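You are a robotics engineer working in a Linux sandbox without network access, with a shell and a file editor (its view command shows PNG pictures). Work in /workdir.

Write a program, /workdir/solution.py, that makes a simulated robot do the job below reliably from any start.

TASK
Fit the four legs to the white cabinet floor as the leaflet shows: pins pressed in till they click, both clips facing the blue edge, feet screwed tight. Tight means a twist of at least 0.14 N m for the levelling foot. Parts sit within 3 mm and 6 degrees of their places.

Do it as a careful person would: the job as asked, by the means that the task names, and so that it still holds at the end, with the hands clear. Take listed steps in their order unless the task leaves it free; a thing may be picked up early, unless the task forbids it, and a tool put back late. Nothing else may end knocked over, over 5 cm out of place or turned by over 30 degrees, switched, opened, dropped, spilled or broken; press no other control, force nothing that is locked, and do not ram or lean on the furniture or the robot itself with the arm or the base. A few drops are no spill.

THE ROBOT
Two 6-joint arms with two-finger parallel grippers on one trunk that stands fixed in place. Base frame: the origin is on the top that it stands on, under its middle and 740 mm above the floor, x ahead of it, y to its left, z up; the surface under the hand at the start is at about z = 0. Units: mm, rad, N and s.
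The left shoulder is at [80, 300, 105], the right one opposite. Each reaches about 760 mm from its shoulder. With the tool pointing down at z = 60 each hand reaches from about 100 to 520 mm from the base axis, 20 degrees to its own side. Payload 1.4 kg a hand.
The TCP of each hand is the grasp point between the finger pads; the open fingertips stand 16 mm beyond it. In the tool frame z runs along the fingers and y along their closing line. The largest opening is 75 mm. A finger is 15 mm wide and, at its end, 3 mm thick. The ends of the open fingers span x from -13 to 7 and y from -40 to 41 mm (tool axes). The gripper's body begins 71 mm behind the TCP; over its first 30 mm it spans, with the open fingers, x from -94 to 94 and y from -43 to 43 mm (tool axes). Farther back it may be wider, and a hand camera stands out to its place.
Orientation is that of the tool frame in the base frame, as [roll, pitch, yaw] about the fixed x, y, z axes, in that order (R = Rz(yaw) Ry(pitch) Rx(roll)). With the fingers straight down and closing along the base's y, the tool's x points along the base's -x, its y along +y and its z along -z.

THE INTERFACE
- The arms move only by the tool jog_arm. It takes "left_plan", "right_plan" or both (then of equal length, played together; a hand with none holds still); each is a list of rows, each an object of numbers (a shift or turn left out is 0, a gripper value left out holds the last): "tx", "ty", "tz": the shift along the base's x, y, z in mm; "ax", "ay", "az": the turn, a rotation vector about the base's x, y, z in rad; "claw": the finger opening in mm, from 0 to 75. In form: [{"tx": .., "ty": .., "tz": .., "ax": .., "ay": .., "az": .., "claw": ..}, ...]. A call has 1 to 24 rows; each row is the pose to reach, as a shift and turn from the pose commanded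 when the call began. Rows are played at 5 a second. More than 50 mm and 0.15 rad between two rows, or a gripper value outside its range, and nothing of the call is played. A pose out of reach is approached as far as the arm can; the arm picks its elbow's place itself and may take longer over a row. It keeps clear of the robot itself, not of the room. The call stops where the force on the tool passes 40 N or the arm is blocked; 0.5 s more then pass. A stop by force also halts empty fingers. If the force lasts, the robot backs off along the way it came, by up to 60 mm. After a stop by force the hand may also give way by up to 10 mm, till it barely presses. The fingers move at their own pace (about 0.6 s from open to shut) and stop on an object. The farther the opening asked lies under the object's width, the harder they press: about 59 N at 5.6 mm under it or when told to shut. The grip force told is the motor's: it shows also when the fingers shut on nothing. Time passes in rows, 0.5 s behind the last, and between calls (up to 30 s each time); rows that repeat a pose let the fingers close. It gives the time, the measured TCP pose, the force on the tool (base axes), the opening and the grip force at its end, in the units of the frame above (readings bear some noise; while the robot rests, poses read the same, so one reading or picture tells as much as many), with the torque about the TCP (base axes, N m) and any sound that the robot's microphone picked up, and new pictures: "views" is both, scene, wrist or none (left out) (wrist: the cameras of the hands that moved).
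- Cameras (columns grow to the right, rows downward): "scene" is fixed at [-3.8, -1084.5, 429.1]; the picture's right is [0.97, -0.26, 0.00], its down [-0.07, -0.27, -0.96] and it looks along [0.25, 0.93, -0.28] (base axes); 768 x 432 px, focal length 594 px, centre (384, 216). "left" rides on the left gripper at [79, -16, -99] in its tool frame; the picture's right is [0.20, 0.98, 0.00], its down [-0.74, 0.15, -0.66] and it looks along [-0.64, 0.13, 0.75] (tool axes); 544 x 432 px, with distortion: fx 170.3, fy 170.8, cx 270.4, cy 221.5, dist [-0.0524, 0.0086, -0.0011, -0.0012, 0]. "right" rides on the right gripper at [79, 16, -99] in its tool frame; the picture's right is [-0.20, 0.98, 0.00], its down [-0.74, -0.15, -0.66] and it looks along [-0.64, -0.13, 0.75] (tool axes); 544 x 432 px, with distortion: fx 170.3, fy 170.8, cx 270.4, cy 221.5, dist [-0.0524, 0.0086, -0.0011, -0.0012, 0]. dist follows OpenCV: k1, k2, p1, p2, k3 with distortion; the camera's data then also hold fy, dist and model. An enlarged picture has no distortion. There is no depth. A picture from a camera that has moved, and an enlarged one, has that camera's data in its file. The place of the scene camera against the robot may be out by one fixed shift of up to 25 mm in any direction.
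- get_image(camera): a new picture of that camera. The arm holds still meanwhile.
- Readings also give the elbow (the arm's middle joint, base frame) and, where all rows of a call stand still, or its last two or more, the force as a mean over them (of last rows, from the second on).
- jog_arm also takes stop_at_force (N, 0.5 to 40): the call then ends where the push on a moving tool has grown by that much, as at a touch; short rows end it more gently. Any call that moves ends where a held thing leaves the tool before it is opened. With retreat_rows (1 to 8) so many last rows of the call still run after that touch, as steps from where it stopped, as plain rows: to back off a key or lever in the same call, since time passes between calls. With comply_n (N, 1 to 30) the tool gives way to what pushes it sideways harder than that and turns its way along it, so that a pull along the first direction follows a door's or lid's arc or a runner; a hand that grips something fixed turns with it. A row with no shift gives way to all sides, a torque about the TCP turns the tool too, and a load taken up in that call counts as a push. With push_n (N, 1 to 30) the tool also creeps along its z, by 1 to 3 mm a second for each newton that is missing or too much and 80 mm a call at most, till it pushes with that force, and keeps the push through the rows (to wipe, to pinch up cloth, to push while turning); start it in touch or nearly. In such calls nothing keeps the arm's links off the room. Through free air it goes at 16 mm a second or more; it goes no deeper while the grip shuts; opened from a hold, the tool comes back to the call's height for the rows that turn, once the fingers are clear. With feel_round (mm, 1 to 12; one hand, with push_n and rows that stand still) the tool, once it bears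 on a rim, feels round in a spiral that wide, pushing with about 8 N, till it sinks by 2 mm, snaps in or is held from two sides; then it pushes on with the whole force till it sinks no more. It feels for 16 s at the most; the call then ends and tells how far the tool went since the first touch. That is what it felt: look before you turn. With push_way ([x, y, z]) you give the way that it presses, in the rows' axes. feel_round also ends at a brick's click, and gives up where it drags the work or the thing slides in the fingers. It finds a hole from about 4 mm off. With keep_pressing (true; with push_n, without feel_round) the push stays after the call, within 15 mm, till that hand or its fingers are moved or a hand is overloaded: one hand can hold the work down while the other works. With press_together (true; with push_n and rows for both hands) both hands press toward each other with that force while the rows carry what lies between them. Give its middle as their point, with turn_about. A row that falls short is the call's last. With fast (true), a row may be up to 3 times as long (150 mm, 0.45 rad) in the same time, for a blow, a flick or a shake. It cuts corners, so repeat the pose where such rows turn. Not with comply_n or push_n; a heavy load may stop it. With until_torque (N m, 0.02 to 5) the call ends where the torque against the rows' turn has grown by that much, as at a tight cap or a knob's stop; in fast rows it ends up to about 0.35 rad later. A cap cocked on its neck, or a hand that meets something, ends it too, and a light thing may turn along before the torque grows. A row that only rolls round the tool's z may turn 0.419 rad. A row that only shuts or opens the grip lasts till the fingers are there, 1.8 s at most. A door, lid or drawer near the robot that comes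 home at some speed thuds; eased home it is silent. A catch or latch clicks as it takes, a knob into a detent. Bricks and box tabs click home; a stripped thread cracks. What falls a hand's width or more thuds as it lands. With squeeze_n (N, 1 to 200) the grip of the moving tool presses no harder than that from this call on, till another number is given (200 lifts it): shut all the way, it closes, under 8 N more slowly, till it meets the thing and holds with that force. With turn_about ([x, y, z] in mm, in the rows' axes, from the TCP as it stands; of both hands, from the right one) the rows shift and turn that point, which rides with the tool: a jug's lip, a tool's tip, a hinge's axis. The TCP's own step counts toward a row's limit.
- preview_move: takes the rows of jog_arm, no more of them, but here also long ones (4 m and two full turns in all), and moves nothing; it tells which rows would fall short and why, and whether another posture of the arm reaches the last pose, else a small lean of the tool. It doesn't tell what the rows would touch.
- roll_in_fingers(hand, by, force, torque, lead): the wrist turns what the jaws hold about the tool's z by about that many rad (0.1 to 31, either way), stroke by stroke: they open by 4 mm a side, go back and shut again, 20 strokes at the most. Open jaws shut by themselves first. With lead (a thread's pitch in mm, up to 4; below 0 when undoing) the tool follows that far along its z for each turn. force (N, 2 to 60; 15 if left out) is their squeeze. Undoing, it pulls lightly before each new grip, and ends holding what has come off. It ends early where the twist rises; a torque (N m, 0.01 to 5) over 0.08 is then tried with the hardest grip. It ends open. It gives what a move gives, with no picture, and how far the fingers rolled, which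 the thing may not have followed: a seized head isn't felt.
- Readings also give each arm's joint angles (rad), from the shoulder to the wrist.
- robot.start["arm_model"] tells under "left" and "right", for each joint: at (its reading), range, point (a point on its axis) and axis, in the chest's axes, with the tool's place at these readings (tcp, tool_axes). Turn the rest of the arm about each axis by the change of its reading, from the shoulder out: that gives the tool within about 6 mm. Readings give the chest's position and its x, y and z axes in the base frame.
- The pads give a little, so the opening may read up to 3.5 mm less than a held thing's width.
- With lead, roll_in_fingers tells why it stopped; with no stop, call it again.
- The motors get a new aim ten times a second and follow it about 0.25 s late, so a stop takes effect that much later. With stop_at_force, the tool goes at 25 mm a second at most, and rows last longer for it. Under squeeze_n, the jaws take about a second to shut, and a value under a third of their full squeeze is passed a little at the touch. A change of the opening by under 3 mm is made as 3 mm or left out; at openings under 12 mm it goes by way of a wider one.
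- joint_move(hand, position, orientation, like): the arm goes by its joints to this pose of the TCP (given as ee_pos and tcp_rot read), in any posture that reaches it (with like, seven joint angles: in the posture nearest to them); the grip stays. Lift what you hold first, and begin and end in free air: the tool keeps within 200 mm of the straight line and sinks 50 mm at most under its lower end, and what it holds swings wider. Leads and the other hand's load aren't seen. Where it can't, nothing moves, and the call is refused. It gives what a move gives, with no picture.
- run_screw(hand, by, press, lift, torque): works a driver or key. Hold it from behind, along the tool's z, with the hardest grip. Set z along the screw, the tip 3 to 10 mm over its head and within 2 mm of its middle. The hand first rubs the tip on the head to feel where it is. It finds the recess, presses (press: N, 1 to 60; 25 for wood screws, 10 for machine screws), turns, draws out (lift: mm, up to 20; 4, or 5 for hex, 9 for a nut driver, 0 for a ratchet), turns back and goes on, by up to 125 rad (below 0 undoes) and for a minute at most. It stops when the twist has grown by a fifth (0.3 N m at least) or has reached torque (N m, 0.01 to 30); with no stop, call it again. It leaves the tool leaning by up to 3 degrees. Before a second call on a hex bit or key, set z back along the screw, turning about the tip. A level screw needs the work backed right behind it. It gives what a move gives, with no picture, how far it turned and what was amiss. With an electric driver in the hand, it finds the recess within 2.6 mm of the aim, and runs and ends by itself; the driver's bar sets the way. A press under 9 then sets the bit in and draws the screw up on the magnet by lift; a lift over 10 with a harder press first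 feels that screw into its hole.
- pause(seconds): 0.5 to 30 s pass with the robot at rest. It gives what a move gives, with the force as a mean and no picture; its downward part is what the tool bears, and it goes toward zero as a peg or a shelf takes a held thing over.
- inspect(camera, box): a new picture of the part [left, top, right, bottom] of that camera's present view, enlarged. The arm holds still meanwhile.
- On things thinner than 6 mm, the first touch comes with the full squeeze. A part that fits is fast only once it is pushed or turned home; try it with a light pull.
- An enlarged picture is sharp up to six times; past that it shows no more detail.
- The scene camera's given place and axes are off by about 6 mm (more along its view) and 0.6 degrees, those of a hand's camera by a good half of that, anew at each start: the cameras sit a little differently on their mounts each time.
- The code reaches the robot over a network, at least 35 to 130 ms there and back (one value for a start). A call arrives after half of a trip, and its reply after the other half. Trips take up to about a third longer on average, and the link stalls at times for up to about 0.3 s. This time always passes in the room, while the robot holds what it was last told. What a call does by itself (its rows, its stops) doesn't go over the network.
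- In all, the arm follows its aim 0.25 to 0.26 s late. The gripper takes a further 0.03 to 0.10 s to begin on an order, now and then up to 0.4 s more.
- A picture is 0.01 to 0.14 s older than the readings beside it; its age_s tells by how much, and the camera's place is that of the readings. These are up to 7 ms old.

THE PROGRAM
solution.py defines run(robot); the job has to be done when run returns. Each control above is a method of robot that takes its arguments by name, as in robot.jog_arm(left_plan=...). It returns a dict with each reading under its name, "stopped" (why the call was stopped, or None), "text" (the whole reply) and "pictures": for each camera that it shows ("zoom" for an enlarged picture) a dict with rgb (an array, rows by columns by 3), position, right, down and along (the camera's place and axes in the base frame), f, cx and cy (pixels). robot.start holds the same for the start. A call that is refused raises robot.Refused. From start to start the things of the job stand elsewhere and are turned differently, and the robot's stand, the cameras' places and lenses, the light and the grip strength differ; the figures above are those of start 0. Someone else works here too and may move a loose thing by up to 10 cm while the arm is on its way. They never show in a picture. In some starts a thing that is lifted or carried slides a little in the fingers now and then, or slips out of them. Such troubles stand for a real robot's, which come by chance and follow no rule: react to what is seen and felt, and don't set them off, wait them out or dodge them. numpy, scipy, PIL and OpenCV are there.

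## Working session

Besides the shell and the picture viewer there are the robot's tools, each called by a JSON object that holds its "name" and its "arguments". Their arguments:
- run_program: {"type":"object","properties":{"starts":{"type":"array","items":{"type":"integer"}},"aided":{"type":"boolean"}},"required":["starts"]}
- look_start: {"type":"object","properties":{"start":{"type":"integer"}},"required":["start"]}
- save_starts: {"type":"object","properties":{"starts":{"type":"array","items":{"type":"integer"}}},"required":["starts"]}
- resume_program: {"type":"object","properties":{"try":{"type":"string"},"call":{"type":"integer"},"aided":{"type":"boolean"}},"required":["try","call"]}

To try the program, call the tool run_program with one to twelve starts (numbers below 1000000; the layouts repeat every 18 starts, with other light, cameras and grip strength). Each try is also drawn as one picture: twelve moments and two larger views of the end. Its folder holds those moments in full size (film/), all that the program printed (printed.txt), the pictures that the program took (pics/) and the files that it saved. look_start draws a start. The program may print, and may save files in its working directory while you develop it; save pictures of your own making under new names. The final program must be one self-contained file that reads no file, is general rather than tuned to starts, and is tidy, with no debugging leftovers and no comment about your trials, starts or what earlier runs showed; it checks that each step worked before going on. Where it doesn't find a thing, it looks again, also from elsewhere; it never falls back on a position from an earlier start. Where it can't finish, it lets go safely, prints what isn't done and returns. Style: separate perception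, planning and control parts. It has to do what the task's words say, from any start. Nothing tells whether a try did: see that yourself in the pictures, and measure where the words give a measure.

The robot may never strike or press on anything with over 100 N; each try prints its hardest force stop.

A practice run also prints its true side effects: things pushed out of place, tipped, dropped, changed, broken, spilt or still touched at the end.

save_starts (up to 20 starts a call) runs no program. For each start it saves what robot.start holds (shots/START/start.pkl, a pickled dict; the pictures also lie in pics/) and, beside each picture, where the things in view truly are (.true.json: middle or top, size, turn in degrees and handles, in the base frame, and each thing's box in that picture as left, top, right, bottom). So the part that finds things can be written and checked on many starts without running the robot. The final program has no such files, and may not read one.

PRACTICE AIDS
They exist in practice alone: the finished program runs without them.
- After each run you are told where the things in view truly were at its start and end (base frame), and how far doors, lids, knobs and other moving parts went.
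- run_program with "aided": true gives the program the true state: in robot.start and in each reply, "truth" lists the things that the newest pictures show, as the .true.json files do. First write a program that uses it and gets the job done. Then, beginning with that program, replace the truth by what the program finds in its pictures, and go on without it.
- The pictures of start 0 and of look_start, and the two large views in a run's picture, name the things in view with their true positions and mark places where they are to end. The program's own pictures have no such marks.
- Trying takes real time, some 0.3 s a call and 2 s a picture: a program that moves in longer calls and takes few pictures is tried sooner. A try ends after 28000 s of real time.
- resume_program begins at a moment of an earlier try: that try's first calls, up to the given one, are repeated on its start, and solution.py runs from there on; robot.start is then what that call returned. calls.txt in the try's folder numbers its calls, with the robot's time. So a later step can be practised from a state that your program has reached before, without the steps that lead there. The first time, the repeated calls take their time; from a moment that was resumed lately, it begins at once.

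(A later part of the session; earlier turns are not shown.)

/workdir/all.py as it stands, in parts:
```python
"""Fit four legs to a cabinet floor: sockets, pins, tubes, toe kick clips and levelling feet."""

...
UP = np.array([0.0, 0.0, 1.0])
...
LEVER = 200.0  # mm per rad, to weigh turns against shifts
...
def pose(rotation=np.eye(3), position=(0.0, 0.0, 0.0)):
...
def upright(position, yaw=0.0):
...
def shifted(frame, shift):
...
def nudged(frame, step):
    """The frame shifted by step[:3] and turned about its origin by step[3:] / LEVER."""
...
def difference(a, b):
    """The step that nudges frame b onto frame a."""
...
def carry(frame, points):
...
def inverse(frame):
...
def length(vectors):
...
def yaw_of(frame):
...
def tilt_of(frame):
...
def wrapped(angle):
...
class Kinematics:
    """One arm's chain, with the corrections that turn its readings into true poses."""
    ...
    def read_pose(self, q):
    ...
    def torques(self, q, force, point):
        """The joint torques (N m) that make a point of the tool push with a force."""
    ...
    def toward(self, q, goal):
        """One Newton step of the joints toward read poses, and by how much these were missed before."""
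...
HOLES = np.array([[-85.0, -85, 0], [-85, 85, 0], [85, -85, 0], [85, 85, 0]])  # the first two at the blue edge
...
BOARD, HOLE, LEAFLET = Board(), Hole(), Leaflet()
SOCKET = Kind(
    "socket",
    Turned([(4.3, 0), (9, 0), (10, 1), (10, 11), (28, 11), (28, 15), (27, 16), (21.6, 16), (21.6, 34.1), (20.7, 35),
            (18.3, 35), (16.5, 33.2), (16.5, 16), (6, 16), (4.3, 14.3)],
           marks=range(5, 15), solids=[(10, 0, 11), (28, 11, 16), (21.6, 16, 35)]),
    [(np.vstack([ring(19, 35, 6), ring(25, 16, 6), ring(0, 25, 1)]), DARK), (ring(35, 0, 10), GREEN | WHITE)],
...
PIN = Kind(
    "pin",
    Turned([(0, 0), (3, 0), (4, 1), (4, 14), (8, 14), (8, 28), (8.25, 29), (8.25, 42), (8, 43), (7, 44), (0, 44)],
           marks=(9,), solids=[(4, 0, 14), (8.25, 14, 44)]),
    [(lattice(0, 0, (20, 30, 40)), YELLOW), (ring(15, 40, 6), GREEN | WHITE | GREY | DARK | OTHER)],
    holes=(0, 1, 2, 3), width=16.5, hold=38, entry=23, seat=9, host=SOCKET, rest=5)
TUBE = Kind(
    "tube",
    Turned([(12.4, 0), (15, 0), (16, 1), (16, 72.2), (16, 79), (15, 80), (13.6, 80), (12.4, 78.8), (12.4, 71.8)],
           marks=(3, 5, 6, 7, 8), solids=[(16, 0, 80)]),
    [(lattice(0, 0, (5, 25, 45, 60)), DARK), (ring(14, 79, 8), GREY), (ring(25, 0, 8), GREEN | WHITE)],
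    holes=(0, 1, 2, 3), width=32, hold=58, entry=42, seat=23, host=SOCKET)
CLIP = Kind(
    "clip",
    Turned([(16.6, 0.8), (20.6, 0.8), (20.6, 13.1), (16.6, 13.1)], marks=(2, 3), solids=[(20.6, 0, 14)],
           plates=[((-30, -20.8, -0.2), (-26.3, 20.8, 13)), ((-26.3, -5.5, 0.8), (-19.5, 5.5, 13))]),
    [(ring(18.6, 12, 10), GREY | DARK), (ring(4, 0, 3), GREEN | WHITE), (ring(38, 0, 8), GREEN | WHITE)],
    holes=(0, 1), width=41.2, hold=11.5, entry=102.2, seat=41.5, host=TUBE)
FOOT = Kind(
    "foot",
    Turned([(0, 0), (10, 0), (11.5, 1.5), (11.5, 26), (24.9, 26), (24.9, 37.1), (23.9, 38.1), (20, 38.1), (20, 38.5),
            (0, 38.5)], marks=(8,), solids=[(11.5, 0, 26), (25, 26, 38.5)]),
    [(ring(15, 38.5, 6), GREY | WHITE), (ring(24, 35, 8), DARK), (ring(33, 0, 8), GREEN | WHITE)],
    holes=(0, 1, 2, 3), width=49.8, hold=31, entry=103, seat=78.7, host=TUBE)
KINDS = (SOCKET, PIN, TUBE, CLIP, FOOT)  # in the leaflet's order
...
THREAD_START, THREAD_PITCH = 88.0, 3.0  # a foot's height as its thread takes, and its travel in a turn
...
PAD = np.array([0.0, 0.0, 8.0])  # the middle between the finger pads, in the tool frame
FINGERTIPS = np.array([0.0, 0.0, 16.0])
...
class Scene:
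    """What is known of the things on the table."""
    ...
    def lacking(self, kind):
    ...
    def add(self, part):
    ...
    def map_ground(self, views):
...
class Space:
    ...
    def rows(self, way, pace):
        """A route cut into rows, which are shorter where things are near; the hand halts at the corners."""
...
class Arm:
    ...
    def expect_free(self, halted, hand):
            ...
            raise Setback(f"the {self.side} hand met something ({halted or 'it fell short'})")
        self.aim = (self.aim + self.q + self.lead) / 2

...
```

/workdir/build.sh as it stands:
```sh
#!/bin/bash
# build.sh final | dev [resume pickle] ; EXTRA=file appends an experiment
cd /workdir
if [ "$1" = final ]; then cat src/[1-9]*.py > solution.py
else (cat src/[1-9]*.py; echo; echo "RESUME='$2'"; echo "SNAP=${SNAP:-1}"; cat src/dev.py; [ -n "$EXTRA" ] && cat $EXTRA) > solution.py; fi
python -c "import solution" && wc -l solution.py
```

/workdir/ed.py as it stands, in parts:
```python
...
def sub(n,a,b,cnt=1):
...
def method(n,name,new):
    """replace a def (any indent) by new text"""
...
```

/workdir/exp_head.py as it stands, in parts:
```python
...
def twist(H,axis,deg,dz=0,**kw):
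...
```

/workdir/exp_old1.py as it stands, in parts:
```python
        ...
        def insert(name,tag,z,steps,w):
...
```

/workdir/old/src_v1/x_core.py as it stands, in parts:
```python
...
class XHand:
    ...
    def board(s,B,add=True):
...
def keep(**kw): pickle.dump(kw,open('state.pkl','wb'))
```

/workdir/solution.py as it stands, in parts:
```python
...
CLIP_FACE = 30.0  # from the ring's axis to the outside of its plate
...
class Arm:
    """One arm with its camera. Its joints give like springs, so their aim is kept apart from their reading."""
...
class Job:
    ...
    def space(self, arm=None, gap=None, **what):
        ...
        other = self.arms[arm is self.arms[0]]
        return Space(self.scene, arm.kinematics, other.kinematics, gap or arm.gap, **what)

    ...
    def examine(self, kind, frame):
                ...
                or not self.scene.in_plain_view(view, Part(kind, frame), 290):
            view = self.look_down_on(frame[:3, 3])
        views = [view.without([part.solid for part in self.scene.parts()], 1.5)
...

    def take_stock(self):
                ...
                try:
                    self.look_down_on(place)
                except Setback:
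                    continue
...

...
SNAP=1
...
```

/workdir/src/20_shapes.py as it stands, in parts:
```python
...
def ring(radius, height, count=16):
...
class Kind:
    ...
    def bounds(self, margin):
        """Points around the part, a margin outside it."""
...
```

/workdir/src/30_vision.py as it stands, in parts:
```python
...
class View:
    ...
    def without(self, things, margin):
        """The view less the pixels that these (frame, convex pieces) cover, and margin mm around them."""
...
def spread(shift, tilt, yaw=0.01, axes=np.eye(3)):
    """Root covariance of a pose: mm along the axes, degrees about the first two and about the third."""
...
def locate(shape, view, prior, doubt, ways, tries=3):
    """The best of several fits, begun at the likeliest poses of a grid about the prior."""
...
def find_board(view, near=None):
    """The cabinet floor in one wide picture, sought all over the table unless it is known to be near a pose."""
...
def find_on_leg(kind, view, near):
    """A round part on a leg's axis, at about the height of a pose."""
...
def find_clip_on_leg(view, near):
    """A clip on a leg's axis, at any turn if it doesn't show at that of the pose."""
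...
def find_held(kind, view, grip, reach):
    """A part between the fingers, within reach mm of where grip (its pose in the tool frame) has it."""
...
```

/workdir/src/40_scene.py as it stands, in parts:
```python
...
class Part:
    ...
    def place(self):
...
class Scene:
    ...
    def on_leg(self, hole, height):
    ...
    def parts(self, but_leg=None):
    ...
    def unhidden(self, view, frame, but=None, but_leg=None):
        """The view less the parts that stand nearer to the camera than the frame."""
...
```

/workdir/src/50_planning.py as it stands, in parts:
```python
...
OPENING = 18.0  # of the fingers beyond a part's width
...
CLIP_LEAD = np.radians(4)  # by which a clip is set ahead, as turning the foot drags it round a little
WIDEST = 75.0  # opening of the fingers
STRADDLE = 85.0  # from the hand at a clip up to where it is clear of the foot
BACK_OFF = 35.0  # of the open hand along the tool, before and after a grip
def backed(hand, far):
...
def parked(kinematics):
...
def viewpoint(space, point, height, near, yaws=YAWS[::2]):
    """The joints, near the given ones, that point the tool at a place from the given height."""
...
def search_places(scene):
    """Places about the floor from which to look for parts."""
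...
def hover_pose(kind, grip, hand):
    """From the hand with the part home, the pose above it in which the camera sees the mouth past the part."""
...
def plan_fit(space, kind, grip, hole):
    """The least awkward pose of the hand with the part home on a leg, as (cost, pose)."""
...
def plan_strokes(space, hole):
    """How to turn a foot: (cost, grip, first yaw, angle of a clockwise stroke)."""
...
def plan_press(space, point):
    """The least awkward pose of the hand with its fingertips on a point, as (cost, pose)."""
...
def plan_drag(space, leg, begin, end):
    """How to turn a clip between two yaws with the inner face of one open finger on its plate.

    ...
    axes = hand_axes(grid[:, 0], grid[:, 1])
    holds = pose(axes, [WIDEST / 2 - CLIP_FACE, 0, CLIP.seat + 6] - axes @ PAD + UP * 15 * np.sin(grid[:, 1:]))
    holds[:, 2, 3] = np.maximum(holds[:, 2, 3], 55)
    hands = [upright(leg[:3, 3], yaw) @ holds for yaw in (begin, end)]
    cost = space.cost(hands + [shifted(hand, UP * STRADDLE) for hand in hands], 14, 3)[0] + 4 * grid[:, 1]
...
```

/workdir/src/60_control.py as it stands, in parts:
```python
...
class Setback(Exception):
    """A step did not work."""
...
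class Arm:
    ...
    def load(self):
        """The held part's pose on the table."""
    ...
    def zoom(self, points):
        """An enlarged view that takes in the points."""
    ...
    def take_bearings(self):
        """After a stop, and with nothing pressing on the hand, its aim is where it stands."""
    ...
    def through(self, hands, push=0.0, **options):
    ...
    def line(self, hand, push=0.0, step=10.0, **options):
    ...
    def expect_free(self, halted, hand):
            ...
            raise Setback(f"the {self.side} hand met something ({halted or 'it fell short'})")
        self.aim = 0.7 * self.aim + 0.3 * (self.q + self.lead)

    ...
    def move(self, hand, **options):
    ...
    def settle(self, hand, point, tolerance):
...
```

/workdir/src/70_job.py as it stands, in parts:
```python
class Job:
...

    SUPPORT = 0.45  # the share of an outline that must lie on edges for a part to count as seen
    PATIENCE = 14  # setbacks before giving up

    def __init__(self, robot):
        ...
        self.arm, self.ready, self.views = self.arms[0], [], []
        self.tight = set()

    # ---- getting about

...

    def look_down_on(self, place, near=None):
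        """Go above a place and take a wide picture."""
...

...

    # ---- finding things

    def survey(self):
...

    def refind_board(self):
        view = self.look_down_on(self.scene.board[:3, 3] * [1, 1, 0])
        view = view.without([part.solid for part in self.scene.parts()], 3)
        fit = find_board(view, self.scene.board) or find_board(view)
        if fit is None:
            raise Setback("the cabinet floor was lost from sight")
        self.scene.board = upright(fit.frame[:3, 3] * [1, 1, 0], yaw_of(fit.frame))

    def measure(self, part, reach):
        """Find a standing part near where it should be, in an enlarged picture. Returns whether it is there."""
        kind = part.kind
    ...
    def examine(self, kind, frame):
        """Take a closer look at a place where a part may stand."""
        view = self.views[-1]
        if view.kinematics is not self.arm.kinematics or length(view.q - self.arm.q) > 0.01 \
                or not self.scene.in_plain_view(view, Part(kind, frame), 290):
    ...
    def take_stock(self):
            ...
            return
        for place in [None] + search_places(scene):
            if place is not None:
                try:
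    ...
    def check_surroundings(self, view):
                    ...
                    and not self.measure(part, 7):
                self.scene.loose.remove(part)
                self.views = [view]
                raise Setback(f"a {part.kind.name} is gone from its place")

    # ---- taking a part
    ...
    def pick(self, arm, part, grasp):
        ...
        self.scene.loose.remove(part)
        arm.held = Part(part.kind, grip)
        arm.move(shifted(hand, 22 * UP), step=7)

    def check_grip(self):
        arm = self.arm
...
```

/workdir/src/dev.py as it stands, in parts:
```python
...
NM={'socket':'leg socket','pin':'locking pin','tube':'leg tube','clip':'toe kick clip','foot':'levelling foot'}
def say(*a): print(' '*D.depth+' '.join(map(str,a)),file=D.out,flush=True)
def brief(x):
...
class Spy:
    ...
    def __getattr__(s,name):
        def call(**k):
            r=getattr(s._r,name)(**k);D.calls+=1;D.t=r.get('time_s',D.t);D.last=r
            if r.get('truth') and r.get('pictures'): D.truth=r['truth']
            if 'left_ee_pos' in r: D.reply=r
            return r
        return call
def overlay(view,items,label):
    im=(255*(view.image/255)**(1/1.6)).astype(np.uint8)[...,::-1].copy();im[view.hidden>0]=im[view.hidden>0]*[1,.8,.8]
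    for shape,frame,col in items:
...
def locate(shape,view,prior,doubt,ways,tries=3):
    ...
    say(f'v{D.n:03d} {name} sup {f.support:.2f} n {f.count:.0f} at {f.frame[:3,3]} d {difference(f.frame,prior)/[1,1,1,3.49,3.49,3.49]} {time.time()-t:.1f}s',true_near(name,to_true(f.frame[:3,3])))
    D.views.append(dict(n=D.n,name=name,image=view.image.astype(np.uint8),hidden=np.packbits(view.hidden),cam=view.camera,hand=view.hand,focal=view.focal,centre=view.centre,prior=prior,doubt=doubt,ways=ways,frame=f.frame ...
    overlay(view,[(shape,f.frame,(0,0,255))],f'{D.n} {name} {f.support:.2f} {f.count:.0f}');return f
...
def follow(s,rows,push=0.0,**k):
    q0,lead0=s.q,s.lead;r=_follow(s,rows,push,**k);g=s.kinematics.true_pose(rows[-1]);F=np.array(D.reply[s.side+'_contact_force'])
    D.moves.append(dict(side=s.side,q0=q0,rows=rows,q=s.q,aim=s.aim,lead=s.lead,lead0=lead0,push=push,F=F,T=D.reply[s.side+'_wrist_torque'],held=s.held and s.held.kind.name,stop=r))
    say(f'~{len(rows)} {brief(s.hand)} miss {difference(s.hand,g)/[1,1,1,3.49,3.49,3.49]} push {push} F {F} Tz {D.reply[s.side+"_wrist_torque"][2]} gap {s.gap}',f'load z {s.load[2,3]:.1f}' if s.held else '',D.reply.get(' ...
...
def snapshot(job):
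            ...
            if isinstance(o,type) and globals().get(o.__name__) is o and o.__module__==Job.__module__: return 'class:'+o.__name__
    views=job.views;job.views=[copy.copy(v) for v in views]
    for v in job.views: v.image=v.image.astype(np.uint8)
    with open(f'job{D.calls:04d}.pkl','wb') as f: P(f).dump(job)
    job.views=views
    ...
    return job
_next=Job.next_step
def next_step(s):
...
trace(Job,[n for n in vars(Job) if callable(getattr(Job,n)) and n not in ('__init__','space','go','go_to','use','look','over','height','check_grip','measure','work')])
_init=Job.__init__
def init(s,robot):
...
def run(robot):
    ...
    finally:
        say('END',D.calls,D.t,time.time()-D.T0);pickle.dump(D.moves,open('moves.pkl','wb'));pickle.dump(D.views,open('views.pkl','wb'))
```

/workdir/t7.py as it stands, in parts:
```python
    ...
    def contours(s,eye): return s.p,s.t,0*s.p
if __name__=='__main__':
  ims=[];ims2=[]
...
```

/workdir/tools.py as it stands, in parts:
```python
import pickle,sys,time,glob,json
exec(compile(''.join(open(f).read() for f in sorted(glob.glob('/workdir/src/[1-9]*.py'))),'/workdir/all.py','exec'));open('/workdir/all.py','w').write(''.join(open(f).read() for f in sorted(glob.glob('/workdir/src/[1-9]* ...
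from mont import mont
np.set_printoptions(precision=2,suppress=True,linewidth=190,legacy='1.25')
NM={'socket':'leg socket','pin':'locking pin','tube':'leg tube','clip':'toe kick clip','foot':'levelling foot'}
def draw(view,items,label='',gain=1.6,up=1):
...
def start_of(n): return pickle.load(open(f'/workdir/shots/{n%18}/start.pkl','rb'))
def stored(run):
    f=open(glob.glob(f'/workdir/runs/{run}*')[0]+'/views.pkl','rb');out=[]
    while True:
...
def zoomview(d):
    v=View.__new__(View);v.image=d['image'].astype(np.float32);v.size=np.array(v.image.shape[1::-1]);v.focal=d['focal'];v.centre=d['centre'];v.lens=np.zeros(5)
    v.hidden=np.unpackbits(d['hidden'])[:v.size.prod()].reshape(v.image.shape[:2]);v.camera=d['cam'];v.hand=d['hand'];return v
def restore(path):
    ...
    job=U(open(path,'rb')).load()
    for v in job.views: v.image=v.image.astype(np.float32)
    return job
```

```bash
cd /workdir && python - <<'EOF'
from ed import *
sub('60',"self.aim = 0.7 * self.aim + 0.3 * (self.q + self.lead)","self.aim = (self.aim + self.q + self.lead) / 2")
s=open('src/70_job.py').read()
head=s[:s.index('    def check_grip(self):')]
head=head.replace('''    PATIENCE = 14  # setbacks before giving up
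''','''    PATIENCE = 7  # tries at one step before giving up
    TWIST = 0.19  # N m, at which a stroke on a foot ends
    PACE = 0.14, 0.35  # rad in a row, as a foot is turned and as the open hand goes back
''').replace('''        self.tight = set()
''','''        self.taken_from = self.lost_at = None
        far_first = range(len(HOLES))[::-1]
        self.steps = [("fit", kind, hole) for kind in KINDS for hole in far_first if hole in kind.holes]
        self.steps += [("straighten", CLIP, hole) for hole in CLIP.holes]
''')
head=head.replace('''    # ---- finding things
''','''    def handiest(self, plan, gap, hole):
        """Take up the arm whose plan for a leg costs least. Returns the rest of that plan."""
        plans = [(plan(self.space(arm, gap, but_leg=hole)), arm) for arm in self.ready]
        (cost, *rest), arm = min(plans, key=lambda each: each[0][0] + 0.5 * (each[1] is not self.arm))
        if np.isinf(cost):
            raise Setback("no hand can get at the leg")
        self.use(arm)
        return rest

    # ---- finding things
''')
head=head.replace('''        for place in [None] + search_places(scene):
''','''        for place in [self.lost_at] + search_places(scene):
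''')
head=head.replace('''                self.scene.loose.remove(part)
                self.views = [view]
                raise Setback(f"a {part.kind.name} is gone from its place")
''','''                self.lose(part)

    def lose(self, part):
        self.scene.loose.remove(part)
        self.begin_search(part.place)
        raise Setback(f"a {part.kind.name} is gone from its place")

    def begin_search(self, place):
        """Something has gone astray near a place, so the pictures taken so far are out of date."""
        self.scene.earlier, self.views, self.lost_at = self.scene.ground.record, [], place * [1, 1, 0]
''')
head=head.replace('''            self.scene.loose.remove(part)
            self.views = []
            raise Setback(f"a {part.kind.name} is gone from its place")
''','''            self.lose(part)
''')
head=head.replace('''        arm.held = Part(part.kind, grip)
''','''        arm.held, self.taken_from = Part(part.kind, grip), hand
''')
head=head.replace('''        view = self.views[-1]
        if view.kinematics''','''        view = self.views[-1]
        if view.kinematics''')
tail='''    def put_back(self):
        """Set the held part down where it was taken."""
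        arm, hand = self.arm, self.taken_from
        self.go_to(shifted(hand, 22 * UP))
        arm.line(shifted(hand, 4 * UP), step=5)
        arm.line(hand, 3)
        part = Part(arm.held.kind, upright(arm.load[:3, 3] * [1, 1, 0] + UP * arm.held.kind.rest, yaw_of(arm.load)))
        self.let_go()
        self.scene.loose.append(part)

    # ---- putting a part on its leg

    def see_held(self, view):
        arm = self.arm
        for reach in 3, 9, 15:
            fit = find_held(arm.held.kind, view, arm.held.frame, reach)
            if fit.support > self.SUPPORT + 0.1:
                break
        if fit.support < self.SUPPORT:
            raise Setback(f"the {arm.held.kind.name} was not seen in the fingers")
        arm.held.frame = inverse(view.hand) @ fit.frame

    def line_up(self, hole):
        """Measure the held part and the mouth that it goes into. Returns the leg's frame at the table's height."""
        arm, scene, kind = self.arm, self.scene, self.arm.held.kind
        shape, height = (kind.host.shape, kind.host.seat) if kind.host else (HOLE, 0.0)
        prior, mouth = scene.on_leg(hole, height), UP * (kind.entry - height)
        around_mouth = carry(prior, ring(34 if kind.host is SOCKET else 22, mouth[2]))
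        view = arm.zoom(np.vstack([carry(arm.load, kind.bounds(5)), around_mouth]))
        self.see_held(view)
        others = [part.solid for part in scene.leg(hole) if part.kind is not kind.host]
        view = scene.unhidden(view, prior, but_leg=hole).without(others + [(arm.load, kind.shape.hulls)], 1)
        host = locate(shape, view, prior, spread([4, 4, 1 if kind.host else 0.4], 0.5), np.eye(6)[:2] * 6)
        if host.support < self.SUPPORT or host.count < 30:
            self.refind_board()
            raise Setback(f"the place for the {kind.name} was not seen")
        return upright(carry(host.frame, mouth[None])[0] - UP * kind.entry, yaw_of(scene.board))

    def over(self, leg, height):
        """The hand's pose that has the held part upright on a leg's axis."""
        held = self.arm.held
        yaw = yaw_of(leg) + CLIP_LEAD if held.kind is CLIP else yaw_of(self.arm.load)
        return upright(leg[:3, 3] + UP * height, yaw) @ inverse(held.frame)

    def height(self, leg):
        return self.arm.load[2, 3] - leg[2, 3]

    def enter(self, hole):
        """Bring the held part into its mouth, trying a little aside where it bears on the rim."""
        arm, kind = self.arm, self.arm.held.kind
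        cost, home = plan_fit(self.space(but_leg=hole), kind, arm.held.frame, hole)
        if np.isinf(cost):
            self.put_back()
            raise Setback(f"the {kind.name} can't be brought to its place")
        self.go_to(hover_pose(kind, arm.held.frame, home))
        for aside in np.vstack([np.zeros((2, 3)), ring(1.8, 0, 4)]):
            leg = shifted(self.line_up(hole), aside)
            if self.height(leg) < kind.entry + 8:
                arm.move(shifted(arm.hand, UP * (kind.entry + 10 - self.height(leg))))
            arm.move(self.over(leg, self.height(leg)))
            arm.move(self.over(leg, kind.entry + 3))
            arm.settle(self.over(leg, kind.entry + 3), arm.held.place, 0.7 if kind in (SOCKET, CLIP) else 1.2)
            arm.line(self.over(leg, kind.entry - 10), 5 if kind is PIN else 0, step=3)
            if self.height(leg) < kind.entry - 4.5:
                return leg
            hover = hover_pose(kind, arm.held.frame, self.over(leg, kind.seat))
            arm.move(self.over(leg, (hover @ arm.held.frame)[2, 3]))
            arm.move(hover)
        raise Setback(f"the {kind.name} would not go in")

    def slide_home(self, leg, height):
        self.arm.line(self.over(leg, height), step=7)
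        self.arm.line(self.over(leg, height), 8)

    def click_home(self, course, forces):
        """Push harder and harder on a pin till it clicks; course() gives the hand's next pose."""
        for force in forces:
            if "snap" in self.arm.sounds or self.arm.line(course(), force):
                break
        return "snap" in self.arm.sounds

    def let_go(self):
        arm = self.arm
        arm.relax()
        opening, arm.held = 6 if arm.held.kind is PIN else 15, None
        arm.set_fingers(arm.gap + opening)
        arm.move(backed(arm.hand, BACK_OFF), step=8)

    def put_on(self, hole):
        kind = self.arm.held.kind
        leg = self.enter(hole)
        height = THREAD_START if kind is FOOT else kind.seat
        self.arm.sounds = ""
        try:
            if kind is PIN:
                self.click_home(lambda: self.over(leg, self.height(leg) - 2), (15, 21, 26, 30))
            else:
                self.slide_home(leg, height)
            self.let_go()
        finally:
            if self.arm.held is None:
                self.scene.fitted[hole][kind] = height

    # ---- making sure of a leg

    def inspect_leg(self, hole, look):
        """Apply look(view) to an enlarged picture of a leg, from here and if need be from elsewhere."""
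        for again in False, True:
            if again:
                self.scene.shunned.append(self.arm.hand)
                top = max(part.place[2] + part.kind.shape.height for part in self.scene.leg(hole))
                self.look_down_on(self.scene.on_leg(hole, top)[:3, 3], height=top + 55)
            fit = look()
            if fit.support > self.SUPPORT - 0.05 and fit.count > 40:
                return fit.frame
        return None

    def see_on_leg(self, kind, hole):
        """The pose of the topmost part on a leg."""
        scene = self.scene
        prior = scene.on_leg(hole, scene.fitted[hole][kind])

        def look():
            view = scene.unhidden(self.arm.zoom(carry(prior, kind.bounds(10))), prior, but_leg=hole)
            if kind is CLIP:
                return find_clip_on_leg(view.without([(scene.on_leg(hole, TUBE.seat), TUBE_OVER_CLIP)], 1), prior)
            return find_on_leg(kind, view, prior)

        frame = self.inspect_leg(hole, look)
        if frame is None:
            del scene.fitted[hole][kind]
            self.begin_search(prior[:3, 3])
            raise Setback(f"a {kind.name} is not on its leg")
        return frame

    def press_home(self, kind, hole, frame):
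        """Press on a part with the fingertips."""
        top = frame[:3, 3] + UP * kind.shape.height
        hand, = self.handiest(lambda space: plan_press(space, top), kind.top + 0.1, hole)
        arm = self.arm
        self.go_to(backed(hand, BACK_OFF), kind.top + 0.1)
        arm.move(shifted(hand, 4 * UP))
        arm.settle(shifted(hand, 4 * UP), FINGERTIPS, 1.0)
        if kind is PIN:
            self.click_home(lambda: shifted(hand, UP * (arm.hand[2, 3] - hand[2, 3] - 3)), (10, 20, 28, 33, 37))
        else:
            arm.line(shifted(hand, UP * (kind.seat - frame[2, 3])), 12, step=5)
        arm.move(backed(hand, BACK_OFF))

    def screw(self, hole):
        """Turn a foot clockwise, stroke by stroke and pressing, till two strokes in a row meet the full twist."""
        gap, heights = FOOT.width + OPENING, self.scene.fitted[hole]
        grip, first, sweep = self.handiest(lambda space: plan_strokes(space, hole), gap, hole)
        arm, axis = self.arm, self.scene.on_leg(hole, 0)[:3, 3]

        def at(yaw, height):
            return upright(axis * [1, 1, 0] + UP * height, yaw) @ inverse(grip)

        def arc(begin, end, pace, height, sink=0.0):
            shares = np.linspace(0, 1, int(abs(end - begin) / pace) + 2)[1:]
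            return [at(begin + (end - begin) * share, height - sink * share) for share in shares]

        self.go_to(backed(at(first, THREAD_START), 30), gap)
        axis = carry(self.see_on_leg(FOOT, hole), UP[None] * FOOT.hold)[0]
        self.go_to(backed(at(first, THREAD_START), 30))
        arm.move(at(first, heights[FOOT]))
        stops, overrun = 0, 0.0
        while stops < 2 and overrun < 1.2 * THREAD_PITCH:
            arm.settle(at(first, heights[FOOT]), PAD, 2.0)
            arm.set_fingers(0)
            if abs(arm.gap - FOOT.width + 1.5) > 3:
                raise Setback("the grip on a foot missed")
            sink = THREAD_PITCH * sweep / (2 * np.pi)
            last = heights[FOOT] - sink < FOOT.seat + 1
            force = 33 if last else 24
            arm.line(at(first, heights[FOOT]), force)
            stroke = arc(first, first - sweep, 0.12 if last else self.PACE[0], (arm.hand @ grip)[2, 3], sink)
            halted = arm.through(stroke, force, **({"until_torque": self.TWIST} if last else {"fast": True}))
            angle = (first - yaw_of(arm.hand @ grip) + 0.5) % (2 * np.pi) - 0.5
            lower = heights[FOOT] - THREAD_PITCH * angle / (2 * np.pi)
            heights[FOOT], overrun = max(lower, FOOT.seat), overrun + max(0, FOOT.seat - lower)
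            stops = stops + 1 if halted and "torque" in halted else 0
            arm.relax()
            arm.set_fingers(gap)
            if halted:
                arm.take_bearings()
            if stops < 2:
                arm.through(arc(first - angle, first, self.PACE[1], heights[FOOT]), fast=True)
        arm.move(backed(at(yaw_of(arm.hand @ grip), FOOT.seat), BACK_OFF))
        return stops == 2

    def fit(self, kind, hole):
        """Fit one part to a leg, going on from where an earlier try at it ended."""
        if kind not in self.scene.fitted[hole]:
            if self.arm.held is None:
                self.take_stock()
                self.pick(*self.choose(kind, hole))
            self.put_on(hole)
        home = self.screw(hole) if kind is FOOT else kind is not PIN or "snap" in self.arm.sounds
        frame = self.see_on_leg(kind, hole)
        if kind is not FOOT and (not home or frame[2, 3] > kind.seat + (6 if kind is PIN else 3)):
            self.press_home(kind, hole, frame)
            frame = self.see_on_leg(kind, hole)
            home = kind is not PIN or "snap" in self.arm.sounds
        if not home or frame[2, 3] > kind.seat + (6 if kind is PIN else 3):
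            self.scene.fitted[hole][kind] = max(frame[2, 3], kind.seat)
            raise Setback(f"a {kind.name} is not home")

    def straighten(self, kind, hole):
        """Drag a clip round with the inner face of one finger, till its plate faces the blue edge."""
        scene, wanted = self.scene, yaw_of(self.scene.board)
        leg, yaw = scene.on_leg(hole, 0), wanted
        for _ in range(8):
            turn_by = np.clip(wrapped(wanted - yaw), -0.4, 0.4)
            hold, = self.handiest(lambda space: plan_drag(space, leg, yaw, yaw + turn_by), WIDEST, hole)
            arm = self.arm

            def at(angle, inward=-4.0, rise=0.0):
                return upright(leg[:3, 3] + UP * rise, yaw + angle) @ shifted(hold, [inward, 0, 0])

            self.go_to(at(0, -6, STRADDLE), WIDEST)
            if abs(turn_by) > 0:
                arm.move(at(0, -6, 10))
                arm.move(at(0))
                arm.settle(at(0), PAD, 1.0)
                arm.through([at(0, 0), at(0, 3.5), at(0, 3.5)]
                            + [at(angle, 3.5) for angle in np.linspace(0, turn_by, int(abs(turn_by) / 0.03) + 2)[1:]]
                            + [at(turn_by, 3.5), at(turn_by, 0), at(turn_by, -6)])
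                arm.move(at(turn_by, -6, STRADDLE))
            foot = self.see_on_leg(FOOT, hole)
            leg = upright(foot[:3, 3] * [1, 1, 0], wanted)
            prior = upright(leg[:3, 3] + UP * kind.seat, yaw + turn_by)

            def look():
                view = scene.unhidden(self.arm.zoom(carry(prior, ring(40, 7))), prior, but_leg=hole)
                above = [(shifted(leg, UP * TUBE.seat), TUBE_OVER_CLIP), (foot, FOOT.shape.hulls)]
                return find_clip_on_leg(view.without(above, 1), prior)

            clip = self.inspect_leg(hole, look)
            if clip is None:
                raise Setback("a clip was not seen")
            yaw = yaw_of(clip)
            if abs(wrapped(wanted - yaw)) < CLIP_TOLERANCE:
                return
        raise Setback("a clip would not face the blue edge")

    # ---- the whole job

    def recover(self, setback):
        """After a setback: stop pressing, and let go of what is fixed."""
        arm = self.arm
        self.scene.shunned.append(arm.hand)
        if isinstance(setback, Slip):
            self.begin_search(arm.hand[:3, 3])
        arm.relax()
        if arm.shut and arm.held is None:
            arm.set_fingers(arm.gap + OPENING)

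    def carry_out(self, action, kind, hole):
        self.scene.shunned = []
        for tries_left in range(self.PATIENCE)[::-1]:
            try:
                return getattr(self, action)(kind, hole)
            except Setback as setback:
                self.recover(setback)
                if not tries_left:
                    raise

    def work(self):
        self.survey()
        while self.steps:
            self.carry_out(*self.steps[0])
            del self.steps[0]

    def withdraw(self):
        if self.arm.held:
            self.put_back()
        self.go(parked(self.arm.kinematics))


def run(robot):
    job = Job(robot)
    for phase in job.work, job.withdraw:
        try:
            phase()
        except (Setback, robot.Refused) as trouble:
            print(f"Stopped: {trouble}")
    for action, kind, hole in job.steps:
        print(f"Not done: {action} the {kind.name} of leg {hole + 1}")
'''
open('src/70_job.py','w').write(head+tail)
method('70','look_down_on','''
    def look_down_on(self, place, near=None, height=125.0):
        """Go above a place and take a wide picture."""
        for arm in sorted(self.ready, key=lambda arm: length(place[:2] - arm.kinematics.base) - 200 * (arm is self.arm)):
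            if arm is self.arm or not self.arm.held:
                q = viewpoint(self.space(arm, held=arm.held), place, height, arm.q if near is None else near)
                if q is not None:
                    self.use(arm)
                    self.go(q)
                    return self.look()
        raise Setback("a place can't be looked at")
''')
method('70','refind_board','''
    def refind_board(self):
        scene = self.scene
        view = self.look_down_on(scene.board[:3, 3] * [1, 1, 0], height=170)
        held = [(self.arm.load, self.arm.held.kind.shape.hulls)] if self.arm.held else []
        view = view.without([part.solid for part in scene.parts()] + held, 3)
        fit = find_board(view, scene.board) or find_board(view)
        if fit and length(difference(fit.frame, scene.board)[[0, 1, 5]]) > 4:
            scene.board = upright(fit.frame[:3, 3] * [1, 1, 0], yaw_of(fit.frame))
''')
sub('50',"WIDEST = 75.0","CLIP_TOLERANCE = np.radians(3)\nWIDEST = 75.0")
EOF
grep -n "far_first" -A2 src/70_job.py | head; ./build.sh final
```

```text
16:        far_first = range(len(HOLES))[::-1]
17:        self.steps = [("fit", kind, hole) for kind in KINDS for hole in far_first if hole in kind.holes]
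18-        self.steps += [("straighten", CLIP, hole) for hole in CLIP.holes]
19-
1815 solution.py
```

```bash
cd /workdir && python - <<'EOF'
from ed import *
sub('50',"""    holds = pose(axes, [WIDEST / 2 - CLIP_FACE, 0, CLIP.seat + 6] - axes @ PAD + UP * 15 * np.sin(grid[:, 1:]))
    holds[:, 2, 3] = np.maximum(holds[:, 2, 3], 55)
""","""    holds = pose(axes, [WIDEST / 2 - CLIP_FACE, 0, CLIP.seat + 9] - axes @ PAD)
""")
sub('70',"gap or arm.gap, **what","arm.gap if gap is None else gap, **what")
sub('70',"kind.top + 0.1","kind.top",2)
method('70','look_down_on','''
    def look_down_on(self, place, near=None, height=125.0):
        """Go above a place and take a wide picture."""
        arm = self.arm
        q = viewpoint(self.space(held=arm.held), place, height, arm.q if near is None else near)
        if q is None:
            raise Setback("a place can't be looked at")
        self.go(q)
        return self.look()

    def visit(self, place):
        """Look down on a place with the arm that is better placed for it."""
        for arm in sorted(self.ready, key=lambda arm: length(place[:2] - arm.kinematics.base) - 200 * (arm is self.arm)):
            if viewpoint(self.space(arm), place, 125, arm.q) is not None:
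                self.use(arm)
                break
        return self.look_down_on(place)
''')
sub('70',"view = self.look_down_on(frame[:3, 3])","view = self.visit(frame[:3, 3])")
sub('70',"""                    self.look_down_on(place)
""","""                    self.visit(place)
""")
method('70','put_on','''
    def put_on(self, hole):
        arm, kind = self.arm, self.arm.held.kind
        height, arm.sounds = THREAD_START if kind is FOOT else kind.seat, ""
        try:
            leg = self.enter(hole)
            if kind is PIN:
                self.click_home(lambda: self.over(leg, self.height(leg) - 2), (15, 21, 26, 30))
            else:
                self.slide_home(leg, height)
            self.let_go()
        except Slip:
            if length(carry(arm.hand, PAD[None])[0, :2] - self.scene.on_leg(hole, 0)[:2, 3]) > 20:
                raise
        self.scene.fitted[hole][kind] = height
''')
EOF
python - <<'EOF'
import json,glob
for n in range(18):
    t=json.load(open(glob.glob(f'/workdir/shots/{n}/pics/*scene.true.json')[0]))
    t=t if isinstance(t,list) else t.get('things',t)
    b=[x for x in t if x['name']=='cabinet floor'][0];print(n,b['centre'],b['yaw'],end=' | ')
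EOF
sed -n '/^def overlay/,/^def true_near/p' src/dev.py | head -3; head -c 600 runs/025_start10/solution.py >/dev/null; cat exp.py | head -5
```

```text
0 [307.0, 57.0, 9.0] -90.0 | 1 [262.0, 300.0, 9.0] -90.0 | 2 [292.0, 420.0, 9.0] -89.0 | 3 [315.0, 376.0, 9.0] -90.0 | 4 [296.0, 358.0, 9.0] -88.0 | 5 [273.0, 64.0, 9.0] -87.0 | 6 [316.0, 366.0, 9.0] -86.0 | 7 [316.0, 260.0, 9.0] -90.0 | 8 [313.0, 369.0, 9.0] -89.0 | 9 [316.0, 162.0, 9.0] -98.0 | 10 [300.0, 365.0, 9.0] -86.0 | 11 [316.0, 367.0, 9.0] -84.0 | 12 [286.0, 256.0, 9.0] -91.0 | 13 [288.0, 58.0, 9.0] -94.0 | 14 [287.0, 259.0, 9.0] -96.0 | 15 [310.0, 263.0, 9.0] -98.0 | 16 [305.0, 68.0, 9.0] -84.0 | 17 [283.0, 308.0, 9.0] -92.0 | def overlay(view,items,label):
    im=(255*(view.image/255)**(1/1.6)).astype(np.uint8)[...,::-1].copy();im[view.hidden>0]=im[view.hidden>0]*[1,.8,.8]
    for shape,frame,col in items:
def polar(H,az,r,z,yaw,lean): a=np.radians(az);return HT([*(H.kin.base+r*np.array([np.cos(a),np.sin(a)])),z],az+yaw,lean)
def run(robot):
    tr=robot.start['truth'];B=board_truth(tr);keep(B=B,tr=tr)
    try:
      for side in ('left','right') if B[1,3]<100 else ('left',):
```

```bash
cd /workdir && python - <<'EOF'
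s=open('src/dev.py').read()
s=s.replace("""            r=getattr(s._r,name)(**k);D.calls+=1;D.t=r.get('time_s',D.t);D.last=r
""","""            r=getattr(s._r,name)(**k);D.calls+=1;D.t=r.get('time_s',D.t);D.last=r
            if name=='jog_arm':
                side='left' if 'left_plan' in k else 'right'
                keep('jogs.pkl',dict(c=D.calls,side=side,rows=k[side+'_plan'],opt={a:b for a,b in k.items() if 'plan' not in a},stop=r['stopped'],pos=r[side+'_ee_pos'],rot=r[side+'_tcp_rot'],q=r[side+'_joint angles'],F=r[side+'_contact_force'],T=r[side+'_wrist_torque'],gap=r[side+'_finger_gap'],t=D.t))
                if r['stopped'] and 'torque' not in r['stopped']: say('STOPPED',r['stopped'])
                if r.get('heard'): say('HEARD',r['heard'])
""")
s=s.replace("def say(*a)","def keep(f,x):\n    with open(f,'ab') as g: pickle.dump(x,g)\ndef say(*a)")
s=s.replace("D.views.append(dict(","keep('views.pkl',dict(").replace("D.moves.append(dict(","keep('moves.pkl',dict(")
s=s.replace(";pickle.dump(D.moves,open('moves.pkl','wb'));pickle.dump(D.views,open('views.pkl','wb'))","")
s=s.replace("""    views=job.views;job.views=[copy.copy(v) for v in views]
    for v in job.views: v.image=v.image.astype(np.uint8)
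""","""    views=job.views;job.views=[copy.copy(v) for v in views]
    for v in job.views: v.image=v.image[:1,:1]
""").replace("""    for v in job.views: v.image=v.image.astype(np.float32)
    return job""","    return job")
a=s.index('_next=Job.next_step');b=s.index('_init=Job.__init__')
s=s[:a]+'''_carry=Job.carry_out
def carry_out(s,*a):
    if SNAP and not s.arm.held: snapshot(s)
    if 'enough' in globals() and enough(s,*a): raise Setback('enough')
    return _carry(s,*a)
Job.carry_out=carry_out
def odd():
    return ' '.join(f"{x['name'].split()[-1]}{x['centre']}t{x['tilt']}y{x['yaw']:.0f}".replace('.0','').replace(', ',',') for x in D.truth if x['name'] in NM.values())
_recover=Job.recover
def recover(s,e):
    if SNAP: 
        s.arm.look();say('TRUTH',odd())
    return _recover(s,e)
Job.recover=recover
trace(Job,[n for n in vars(Job) if callable(getattr(Job,n)) and n not in ('__init__','space','go','go_to','use','look','over','height','measure','work','fit','inspect_leg','see_held','click_home','handiest','lose')])
'''+s[b:]
s=s.replace("def run(robot):\n    D.out=open('out.txt','w');","def run(robot):\n    D.out=open('out.txt','w');say(os.getcwd(),time.ctime(),os.getpid());")
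s=s.replace("say('END',D.calls,D.t,time.time()-D.T0)","import resource;say('END',D.calls,D.t,time.time()-D.T0,'cpu',time.process_time(),'MB',resource.getrusage(0).ru_maxrss//1024)")
open('src/dev.py','w').write(s)
t=open('tools.py').read().replace("v.image=d['image'].astype(np.float32)","v.image=d['image']").replace("    for v in job.views: v.image=v.image.astype(np.float32)\n","")
t=t.replace("def stored(run):\n    f=open(glob.glob(f'/workdir/runs/{run}*')[0]+'/views.pkl','rb')","def stored(run,name='views'):\n    f=open(glob.glob(f'/workdir/runs/{run}*')[0]+f'/{name}.pkl','rb')")
open('tools.py','w').write(t)
EOF
mkdir -p tmp; rm -f tmp/*; cat > x1.py <<'EOF'
# batch experiment: go on past the sockets only if the tries run side by side; log yaws stroke by stroke
import glob
def enough(s,action,kind,hole):
    if not hasattr(D,'n0'):
        D.n0=1
        if int(s.scene.board[1,3]*10)%2: Job.PACE=(0.25,0.4)
        say('PACE',Job.PACE)
    if time.time()-D.T0>7000: return True
    if kind is PIN and hole==3:
        ts=[float(open(f).read()) for f in glob.glob('/workdir/tmp/alive*')];n=sum(t<min(ts)+200 for t in ts);say('side by side',n,'of',len(ts))
        return n<6
_run2=run
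def run(robot):
    open(f'/workdir/tmp/alive{os.getpid()}_{time.time()}','w').write(str(time.time()));_run2(robot)
_sf=Arm.set_fingers
def set_fingers(s,gap):
    _sf(s,gap)
    k=D.job.steps[0]
    if k[1] is FOOT and FOOT in D.job.scene.fitted[k[2]] and gap>60 and k[2]<2:
        s.robot.get_image(camera=s.side);p=to_true(D.job.scene.on_leg(k[2],0)[:3,3])
        say('YAWS',*[f"{x['name'].split()[-1]} {x['yaw']:.1f}" for x in D.truth if x['name'] in NM.values() and length(np.array(x['centre'][:2])-p[:2])<25])
Arm.set_fingers=set_fingers
EOF
EXTRA=x1.py ./build.sh dev && python -m pyflakes solution.py 2>/dev/null | head; cat t9.py | head -30
```

```text
1987 solution.py
from tools import *
ims=[]
for d in stored('025')+stored('024')+stored('022')[:50]:
    if d['name']!='hole': continue
    v=zoomview(d);s=f"{d['n']} "
    for r in (10.15,10.5,10.8):
        Hole.contours.__globals__['HOLE_RADIUS']=r
        f=locate(HOLE,v,d['prior'],spread([4,4,.3],.5),np.eye(6)[:2]*6);s+=f" | r{r} {f.support:.2f} {difference(f.frame,d['prior'])[:3]}"
    print(s);Hole.contours.__globals__['HOLE_RADIUS']=10.15
    u=v.project(carry(d['frame'],np.array([[0,0,18.]])))[0].astype(int)
    im=draw(v,[(HOLE,d['frame'],(0,0,255))],up=3);ims.append(im[max(0,u[1]*3-190):u[1]*3+190,u[0]*3-190:u[0]*3+190])
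mont(ims[:6],'pics/a.png',3,1)
```

```bash
cd /workdir && cat > mock.py <<'EOF'
"""Logic and planning check without the simulator: ideal robot, vision returns its prior."""
import sys,os,pickle,glob,json,types,time
os.makedirs('/workdir/tmp/mock',exist_ok=True);os.chdir('/workdir/tmp/mock')
src=''.join(open(f).read() for f in sorted(glob.glob('/workdir/src/[1-9]*.py')))
open('/workdir/all.py','w').write(src);exec(compile(src,'/workdir/all.py','exec'))
np.set_printoptions(precision=1,suppress=True,linewidth=190,legacy='1.25')
NM={'socket':'leg socket','pin':'locking pin','tube':'leg tube','clip':'toe kick clip','foot':'levelling foot'}
def truth_of(n):
    out={}
    for f in glob.glob(f'/workdir/shots/{n}/pics/*.true.json'):
        t=json.load(open(f));t=t if isinstance(t,list) else t.get('things',t)
        for x in t: out[x['name'],tuple(x['centre'])]=x
    return list(out.values())
class Mock:
    class Refused(Exception): pass
    def __init__(s,n):
        s.start=pickle.load(open(f'/workdir/shots/{n}/start.pkl','rb'));s.r=dict(s.start);s.t=0;s.calls=0;s.job=None;s.log=[];s.fast=0
        s.K={h:Kinematics(s.start,h) for h in ('left','right')};s.q={h:np.array(s.start[h+'_joint angles'])[Kinematics.JOINTS] for h in s.K}
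        s.cmd={h:pose(Rotation.from_euler('xyz',s.start[h+'_tcp_rot']).as_matrix(),s.start[h+'_ee_pos']) for h in s.K};s.minclear=99
    def jog_arm(s,left_plan=None,right_plan=None,**o):
        h='left' if left_plan else 'right';rows=left_plan or right_plan;assert 1<=len(rows)<=24;s.calls+=1;s.t+=.2*len(rows)+.7
        base=s.cmd[h];prev=base;r=s.r;r['stopped']=None;r['heard']=None;arm=s.job.arm;k=3 if o.get('fast') else 1
        if 'until_torque' in o and s.job.scene.fitted[s.job.steps[0][2]][FOOT]<=FOOT.seat+.01: rows=rows[:2];r['stopped']='the torque grew'
        for row in rows:
            v=np.array([row[a] for a in Arm.ROW_KEYS])*np.repeat([1,LEVER],3);p=nudged(base,v);d=difference(p,prev);prev=p
            assert length(d[:3])<50*k and length(d[3:])<.15*LEVER*k,d
            for _ in range(3): s.q[h]=s.K[h].toward(s.q[h],p)[0]
            if 'claw' in row: r[h+'_finger_gap']=row['claw'] or s.width()
        s.cmd[h]=p;q=s.q[h]
        if arm.push: q=q-arm.kinematics.torques(q,-arm.push*UP,arm.held.place if arm.held else PAD)/Arm.STIFFNESS
        if arm.push>20: r['heard']='snap'
        if r['stopped']: s.cmd[h]=s.K[h].read_pose(q);s.q[h]=q
        q=q-arm.lead*.8;p=s.K[h].read_pose(q)
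        r[h+'_ee_pos']=p[:3,3];r[h+'_tcp_rot']=Rotation.from_matrix(p[:3,:3]).as_euler('xyz');r[h+'_joint angles']=np.insert(q,2,0)
        return dict(r)
    def width(s):
        f=sys._getframe()
        while f:
            if f.f_code.co_name=='pick': return f.f_locals['grasp'].width-1
            if f.f_code.co_name=='screw': return 48
            f=f.f_back
        return 0
    def get_image(s,camera): s.calls+=1;return dict(pictures={camera:s.start['pictures'][camera]})
    def inspect(s,camera,box): s.calls+=1;return dict(pictures={'zoom':s.start['pictures'][camera]})
def locate(shape,view,prior,doubt,ways,tries=3):
    f=prior
    if shape is CLIP.shape and R.job.steps[0][0]=='straighten' and R.job.steps[0] not in R.log: R.log.append(R.job.steps[0]);f=prior@upright(np.zeros(3),-.12)
    return types.SimpleNamespace(frame=f,support=.8,count=100)
Scene.looks_right=lambda *a:True
def survey(s):
    sc=s.scene;T=truth_of(N);b=[x for x in T if x['name']=='cabinet floor'][0];sc.board=upright([*b['centre'][:2],0],np.radians(b['yaw']+90))
    for k in KINDS:
        for x in T:
            if x['name']==NM[k.name]: sc.add(Part(k,upright([*x['centre'][:2],k.rest],np.radians(x['yaw']+90))))
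    pins=np.array(sc.racks);sc.leaflet=upright([pins[0,0]+295,pins[:,1].max()+111,0],0.)
    s.ready=[s.arms[0]]+([s.arms[1]] if length(sc.board[:2,3]-s.arms[1].kinematics.base)<570 else [])
    for a in s.arms: s.arm=a;s.go(parked(a.kinematics))
    sc.map_ground([]);sc.ground.depth[:]=-200;print('lacking',[sc.lacking(k) for k in KINDS],end=' ')
Job.survey=survey
_rec=Job.recover
def recover(s,e): print('\n  SETBACK',s.steps[0][0],s.steps[0][1].name,s.steps[0][2],e,end='');_rec(s,e)
Job.recover=recover
_ch=Job.choose
def choose(s,*a):
    r=_ch(s,*a);print(f'{r[0].side[0]}{np.degrees(r[2].lean):.0f}'+(f'q{r[2].quarters}' if r[2].quarters else ''),end=' ');return r
Job.choose=choose
_h=Job.handiest
def handiest(s,*a):
    r=_h(s,*a)
    if len(r)==3: print(f'[{s.arm.side[0]} sweep{np.degrees(r[2]):.0f} lean{180-tilt_of(r[0]):.0f}]',end=' ')
    else: print(f'[{s.arm.side[0]} drag{180-tilt_of(r[0]):.0f}]',end=' ')
    return r
Job.handiest=handiest
_i=Job.__init__
def init(s,robot): _i(s,robot);robot.job=s
Job.__init__=init
if __name__=='__main__':
    for N in map(int,sys.argv[1:]):
        t=time.time();print(N,end=': ');R=Mock(N);run(R);print(f'calls {R.calls} sim {R.t:.0f} cpu {time.time()-t:.0f}',flush=True)
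EOF
OMP_NUM_THREADS=1 timeout 500 python mock.py 10 0 2>&1 | cut -c1-400
```

```text
10: lacking [0, 1, 0, 0, 2] l0 
  SETBACK fit socket 3 the socket can't be brought to its placeTraceback (most recent call last):
  File "/workdir/mock.py", line 79, in <module>
    t=time.time();print(N,end=': ');R=Mock(N);run(R);print(f'calls {R.calls} sim {R.t:.0f} cpu {time.time()-t:.0f}',flush=True)
                                              ~~~^^^
  File "/workdir/all.py", line 1816, in run
    phase()
    ~~~~~^^
  File "/workdir/all.py", line 1803, in work
    self.carry_out(*self.steps[0])
    ~~~~~~~~~~~~~~^^^^^^^^^^^^^^^^
  File "/workdir/all.py", line 1794, in carry_out
    return getattr(self, action)(kind, hole)
           ~~~~~~~~~~~~~~~~~~~~~^^^^^^^^^^^^
  File "/workdir/all.py", line 1727, in fit
    self.take_stock()
    ~~~~~~~~~~~~~~~^^
  File "/workdir/all.py", line 1463, in take_stock
    self.visit(place)
    ~~~~~~~~~~^^^^^^^
  File "/workdir/all.py", line 1364, in visit
    if viewpoint(self.space(arm), place, 125, arm.q) is not None:
       ~~~~~~~~~^^^^^^^^^^^^^^^^^^^^^^^^^^^^^^^^^^^^
  File "/workdir/all.py", line 1050, in viewpoint
    cost, q = space.cost([hands], 30, 10)
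              ~~~~~~~~~~^^^^^^^^^^^^^^^^^
  File "/workdir/all.py", line 980, in cost
    out += 3 * np.exp(-length(difference(np.array(stages), hand)).min(0) / 60)
                              ~~~~~~~~~~^^^^^^^^^^^^^^^^^^^^^^^^
  File "/workdir/all.py", line 52, in difference
    spin = turn_vector(a[..., :3, :3] @ np.swapaxes(b[..., :3, :3], -1, -2))
  File "/workdir/all.py", line 27, in turn_vector
    return Rotation.from_matrix(matrix).as_rotvec()
           ~~~~~~~~~~~~~~~~~~~~^^^^^^^^
  File "scipy/spatial/transform/_rotation.pyx", line 1128, in scipy.spatial.transform._rotation.Rotation.from_matrix
ValueError: Expected `matrix` to have shape (3, 3) or (N, 3, 3), got (1, 180, 3, 3)
```

```bash
cd /workdir && python - <<'EOF'
from ed import *
sub('50',"3 * np.exp(-length(difference(np.array(stages), hand)).min(0) / 60)","3 * np.exp(-np.min([length(difference(stage, hand)) for stage in stages], 0) / 60)")
import json,glob
for n in (10,0,1,5):
    out={}
    for f in glob.glob(f'/workdir/shots/{n}/pics/*.true.json'):
        t=json.load(open(f));t=t if isinstance(t,list) else t.get('things',t)
        for x in t: out[x['name'],tuple(x['centre'])]=x
    b=[k[1] for k in out if k[0]=='cabinet floor'][0]
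    print(n,b,sorted((k[0].split()[-1],int(k[1][0]-b[0]),int(k[1][1]-b[1])) for k in out if k[0].split()[-1] in('socket','pin','tube','clip','foot')))
EOF
```

```text
10 (300.0, 365.0, 9.0) [('clip', -41, -313), ('clip', -36, -222), ('foot', 42, -205), ('foot', 51, -300), ('pin', -105, -273), ('pin', -105, -227), ('pin', -105, -181), ('socket', -200, 92), ('socket', -182, 243), ('socket', -95, 200), ('socket', -17, 192), ('tube', 70, 176), ('tube', 85, 267), ('tube', 129, 191), ('tube', 145, 274)]
0 (307.0, 57.0, 9.0) [('clip', -54, -329), ('clip', -49, -209), ('foot', 39, -322), ('foot', 39, -198), ('foot', 115, -199), ('pin', -112, -311), ('pin', -112, -265), ('pin', -112, -219), ('pin', -112, -173), ('socket', -20, 178), ('socket', -15, 299), ('tube', 55, 311), ('tube', 64, 215), ('tube', 116, 267), ('tube', 123, 177)]
1 (262.0, 300.0, 9.0) [('clip', -50, -180), ('clip', -45, -266), ('foot', 39, -302), ('foot', 41, -180), ('foot', 111, -182), ('pin', -117, -258), ('pin', -117, -212), ('pin', -117, -166), ('socket', -207, 169), ('socket', -127, 261), ('socket', -36, 210), ('tube', 41, 245), ('tube', 53, 191), ('tube', 59, 301), ('tube', 183, 313)]
5 (273.0, 64.0, 9.0) [('clip', -1, -212), ('clip', 45, -338), ('foot', 75, -262), ('foot', 86, -190), ('foot', 179, -302), ('foot', 181, -215), ('socket', -92, 204), ('socket', -65, 294), ('socket', 25, 284), ('socket', 28, 202), ('tube', 106, 274), ('tube', 110, 214), ('tube', 162, 307), ('tube', 171, 218)]
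```

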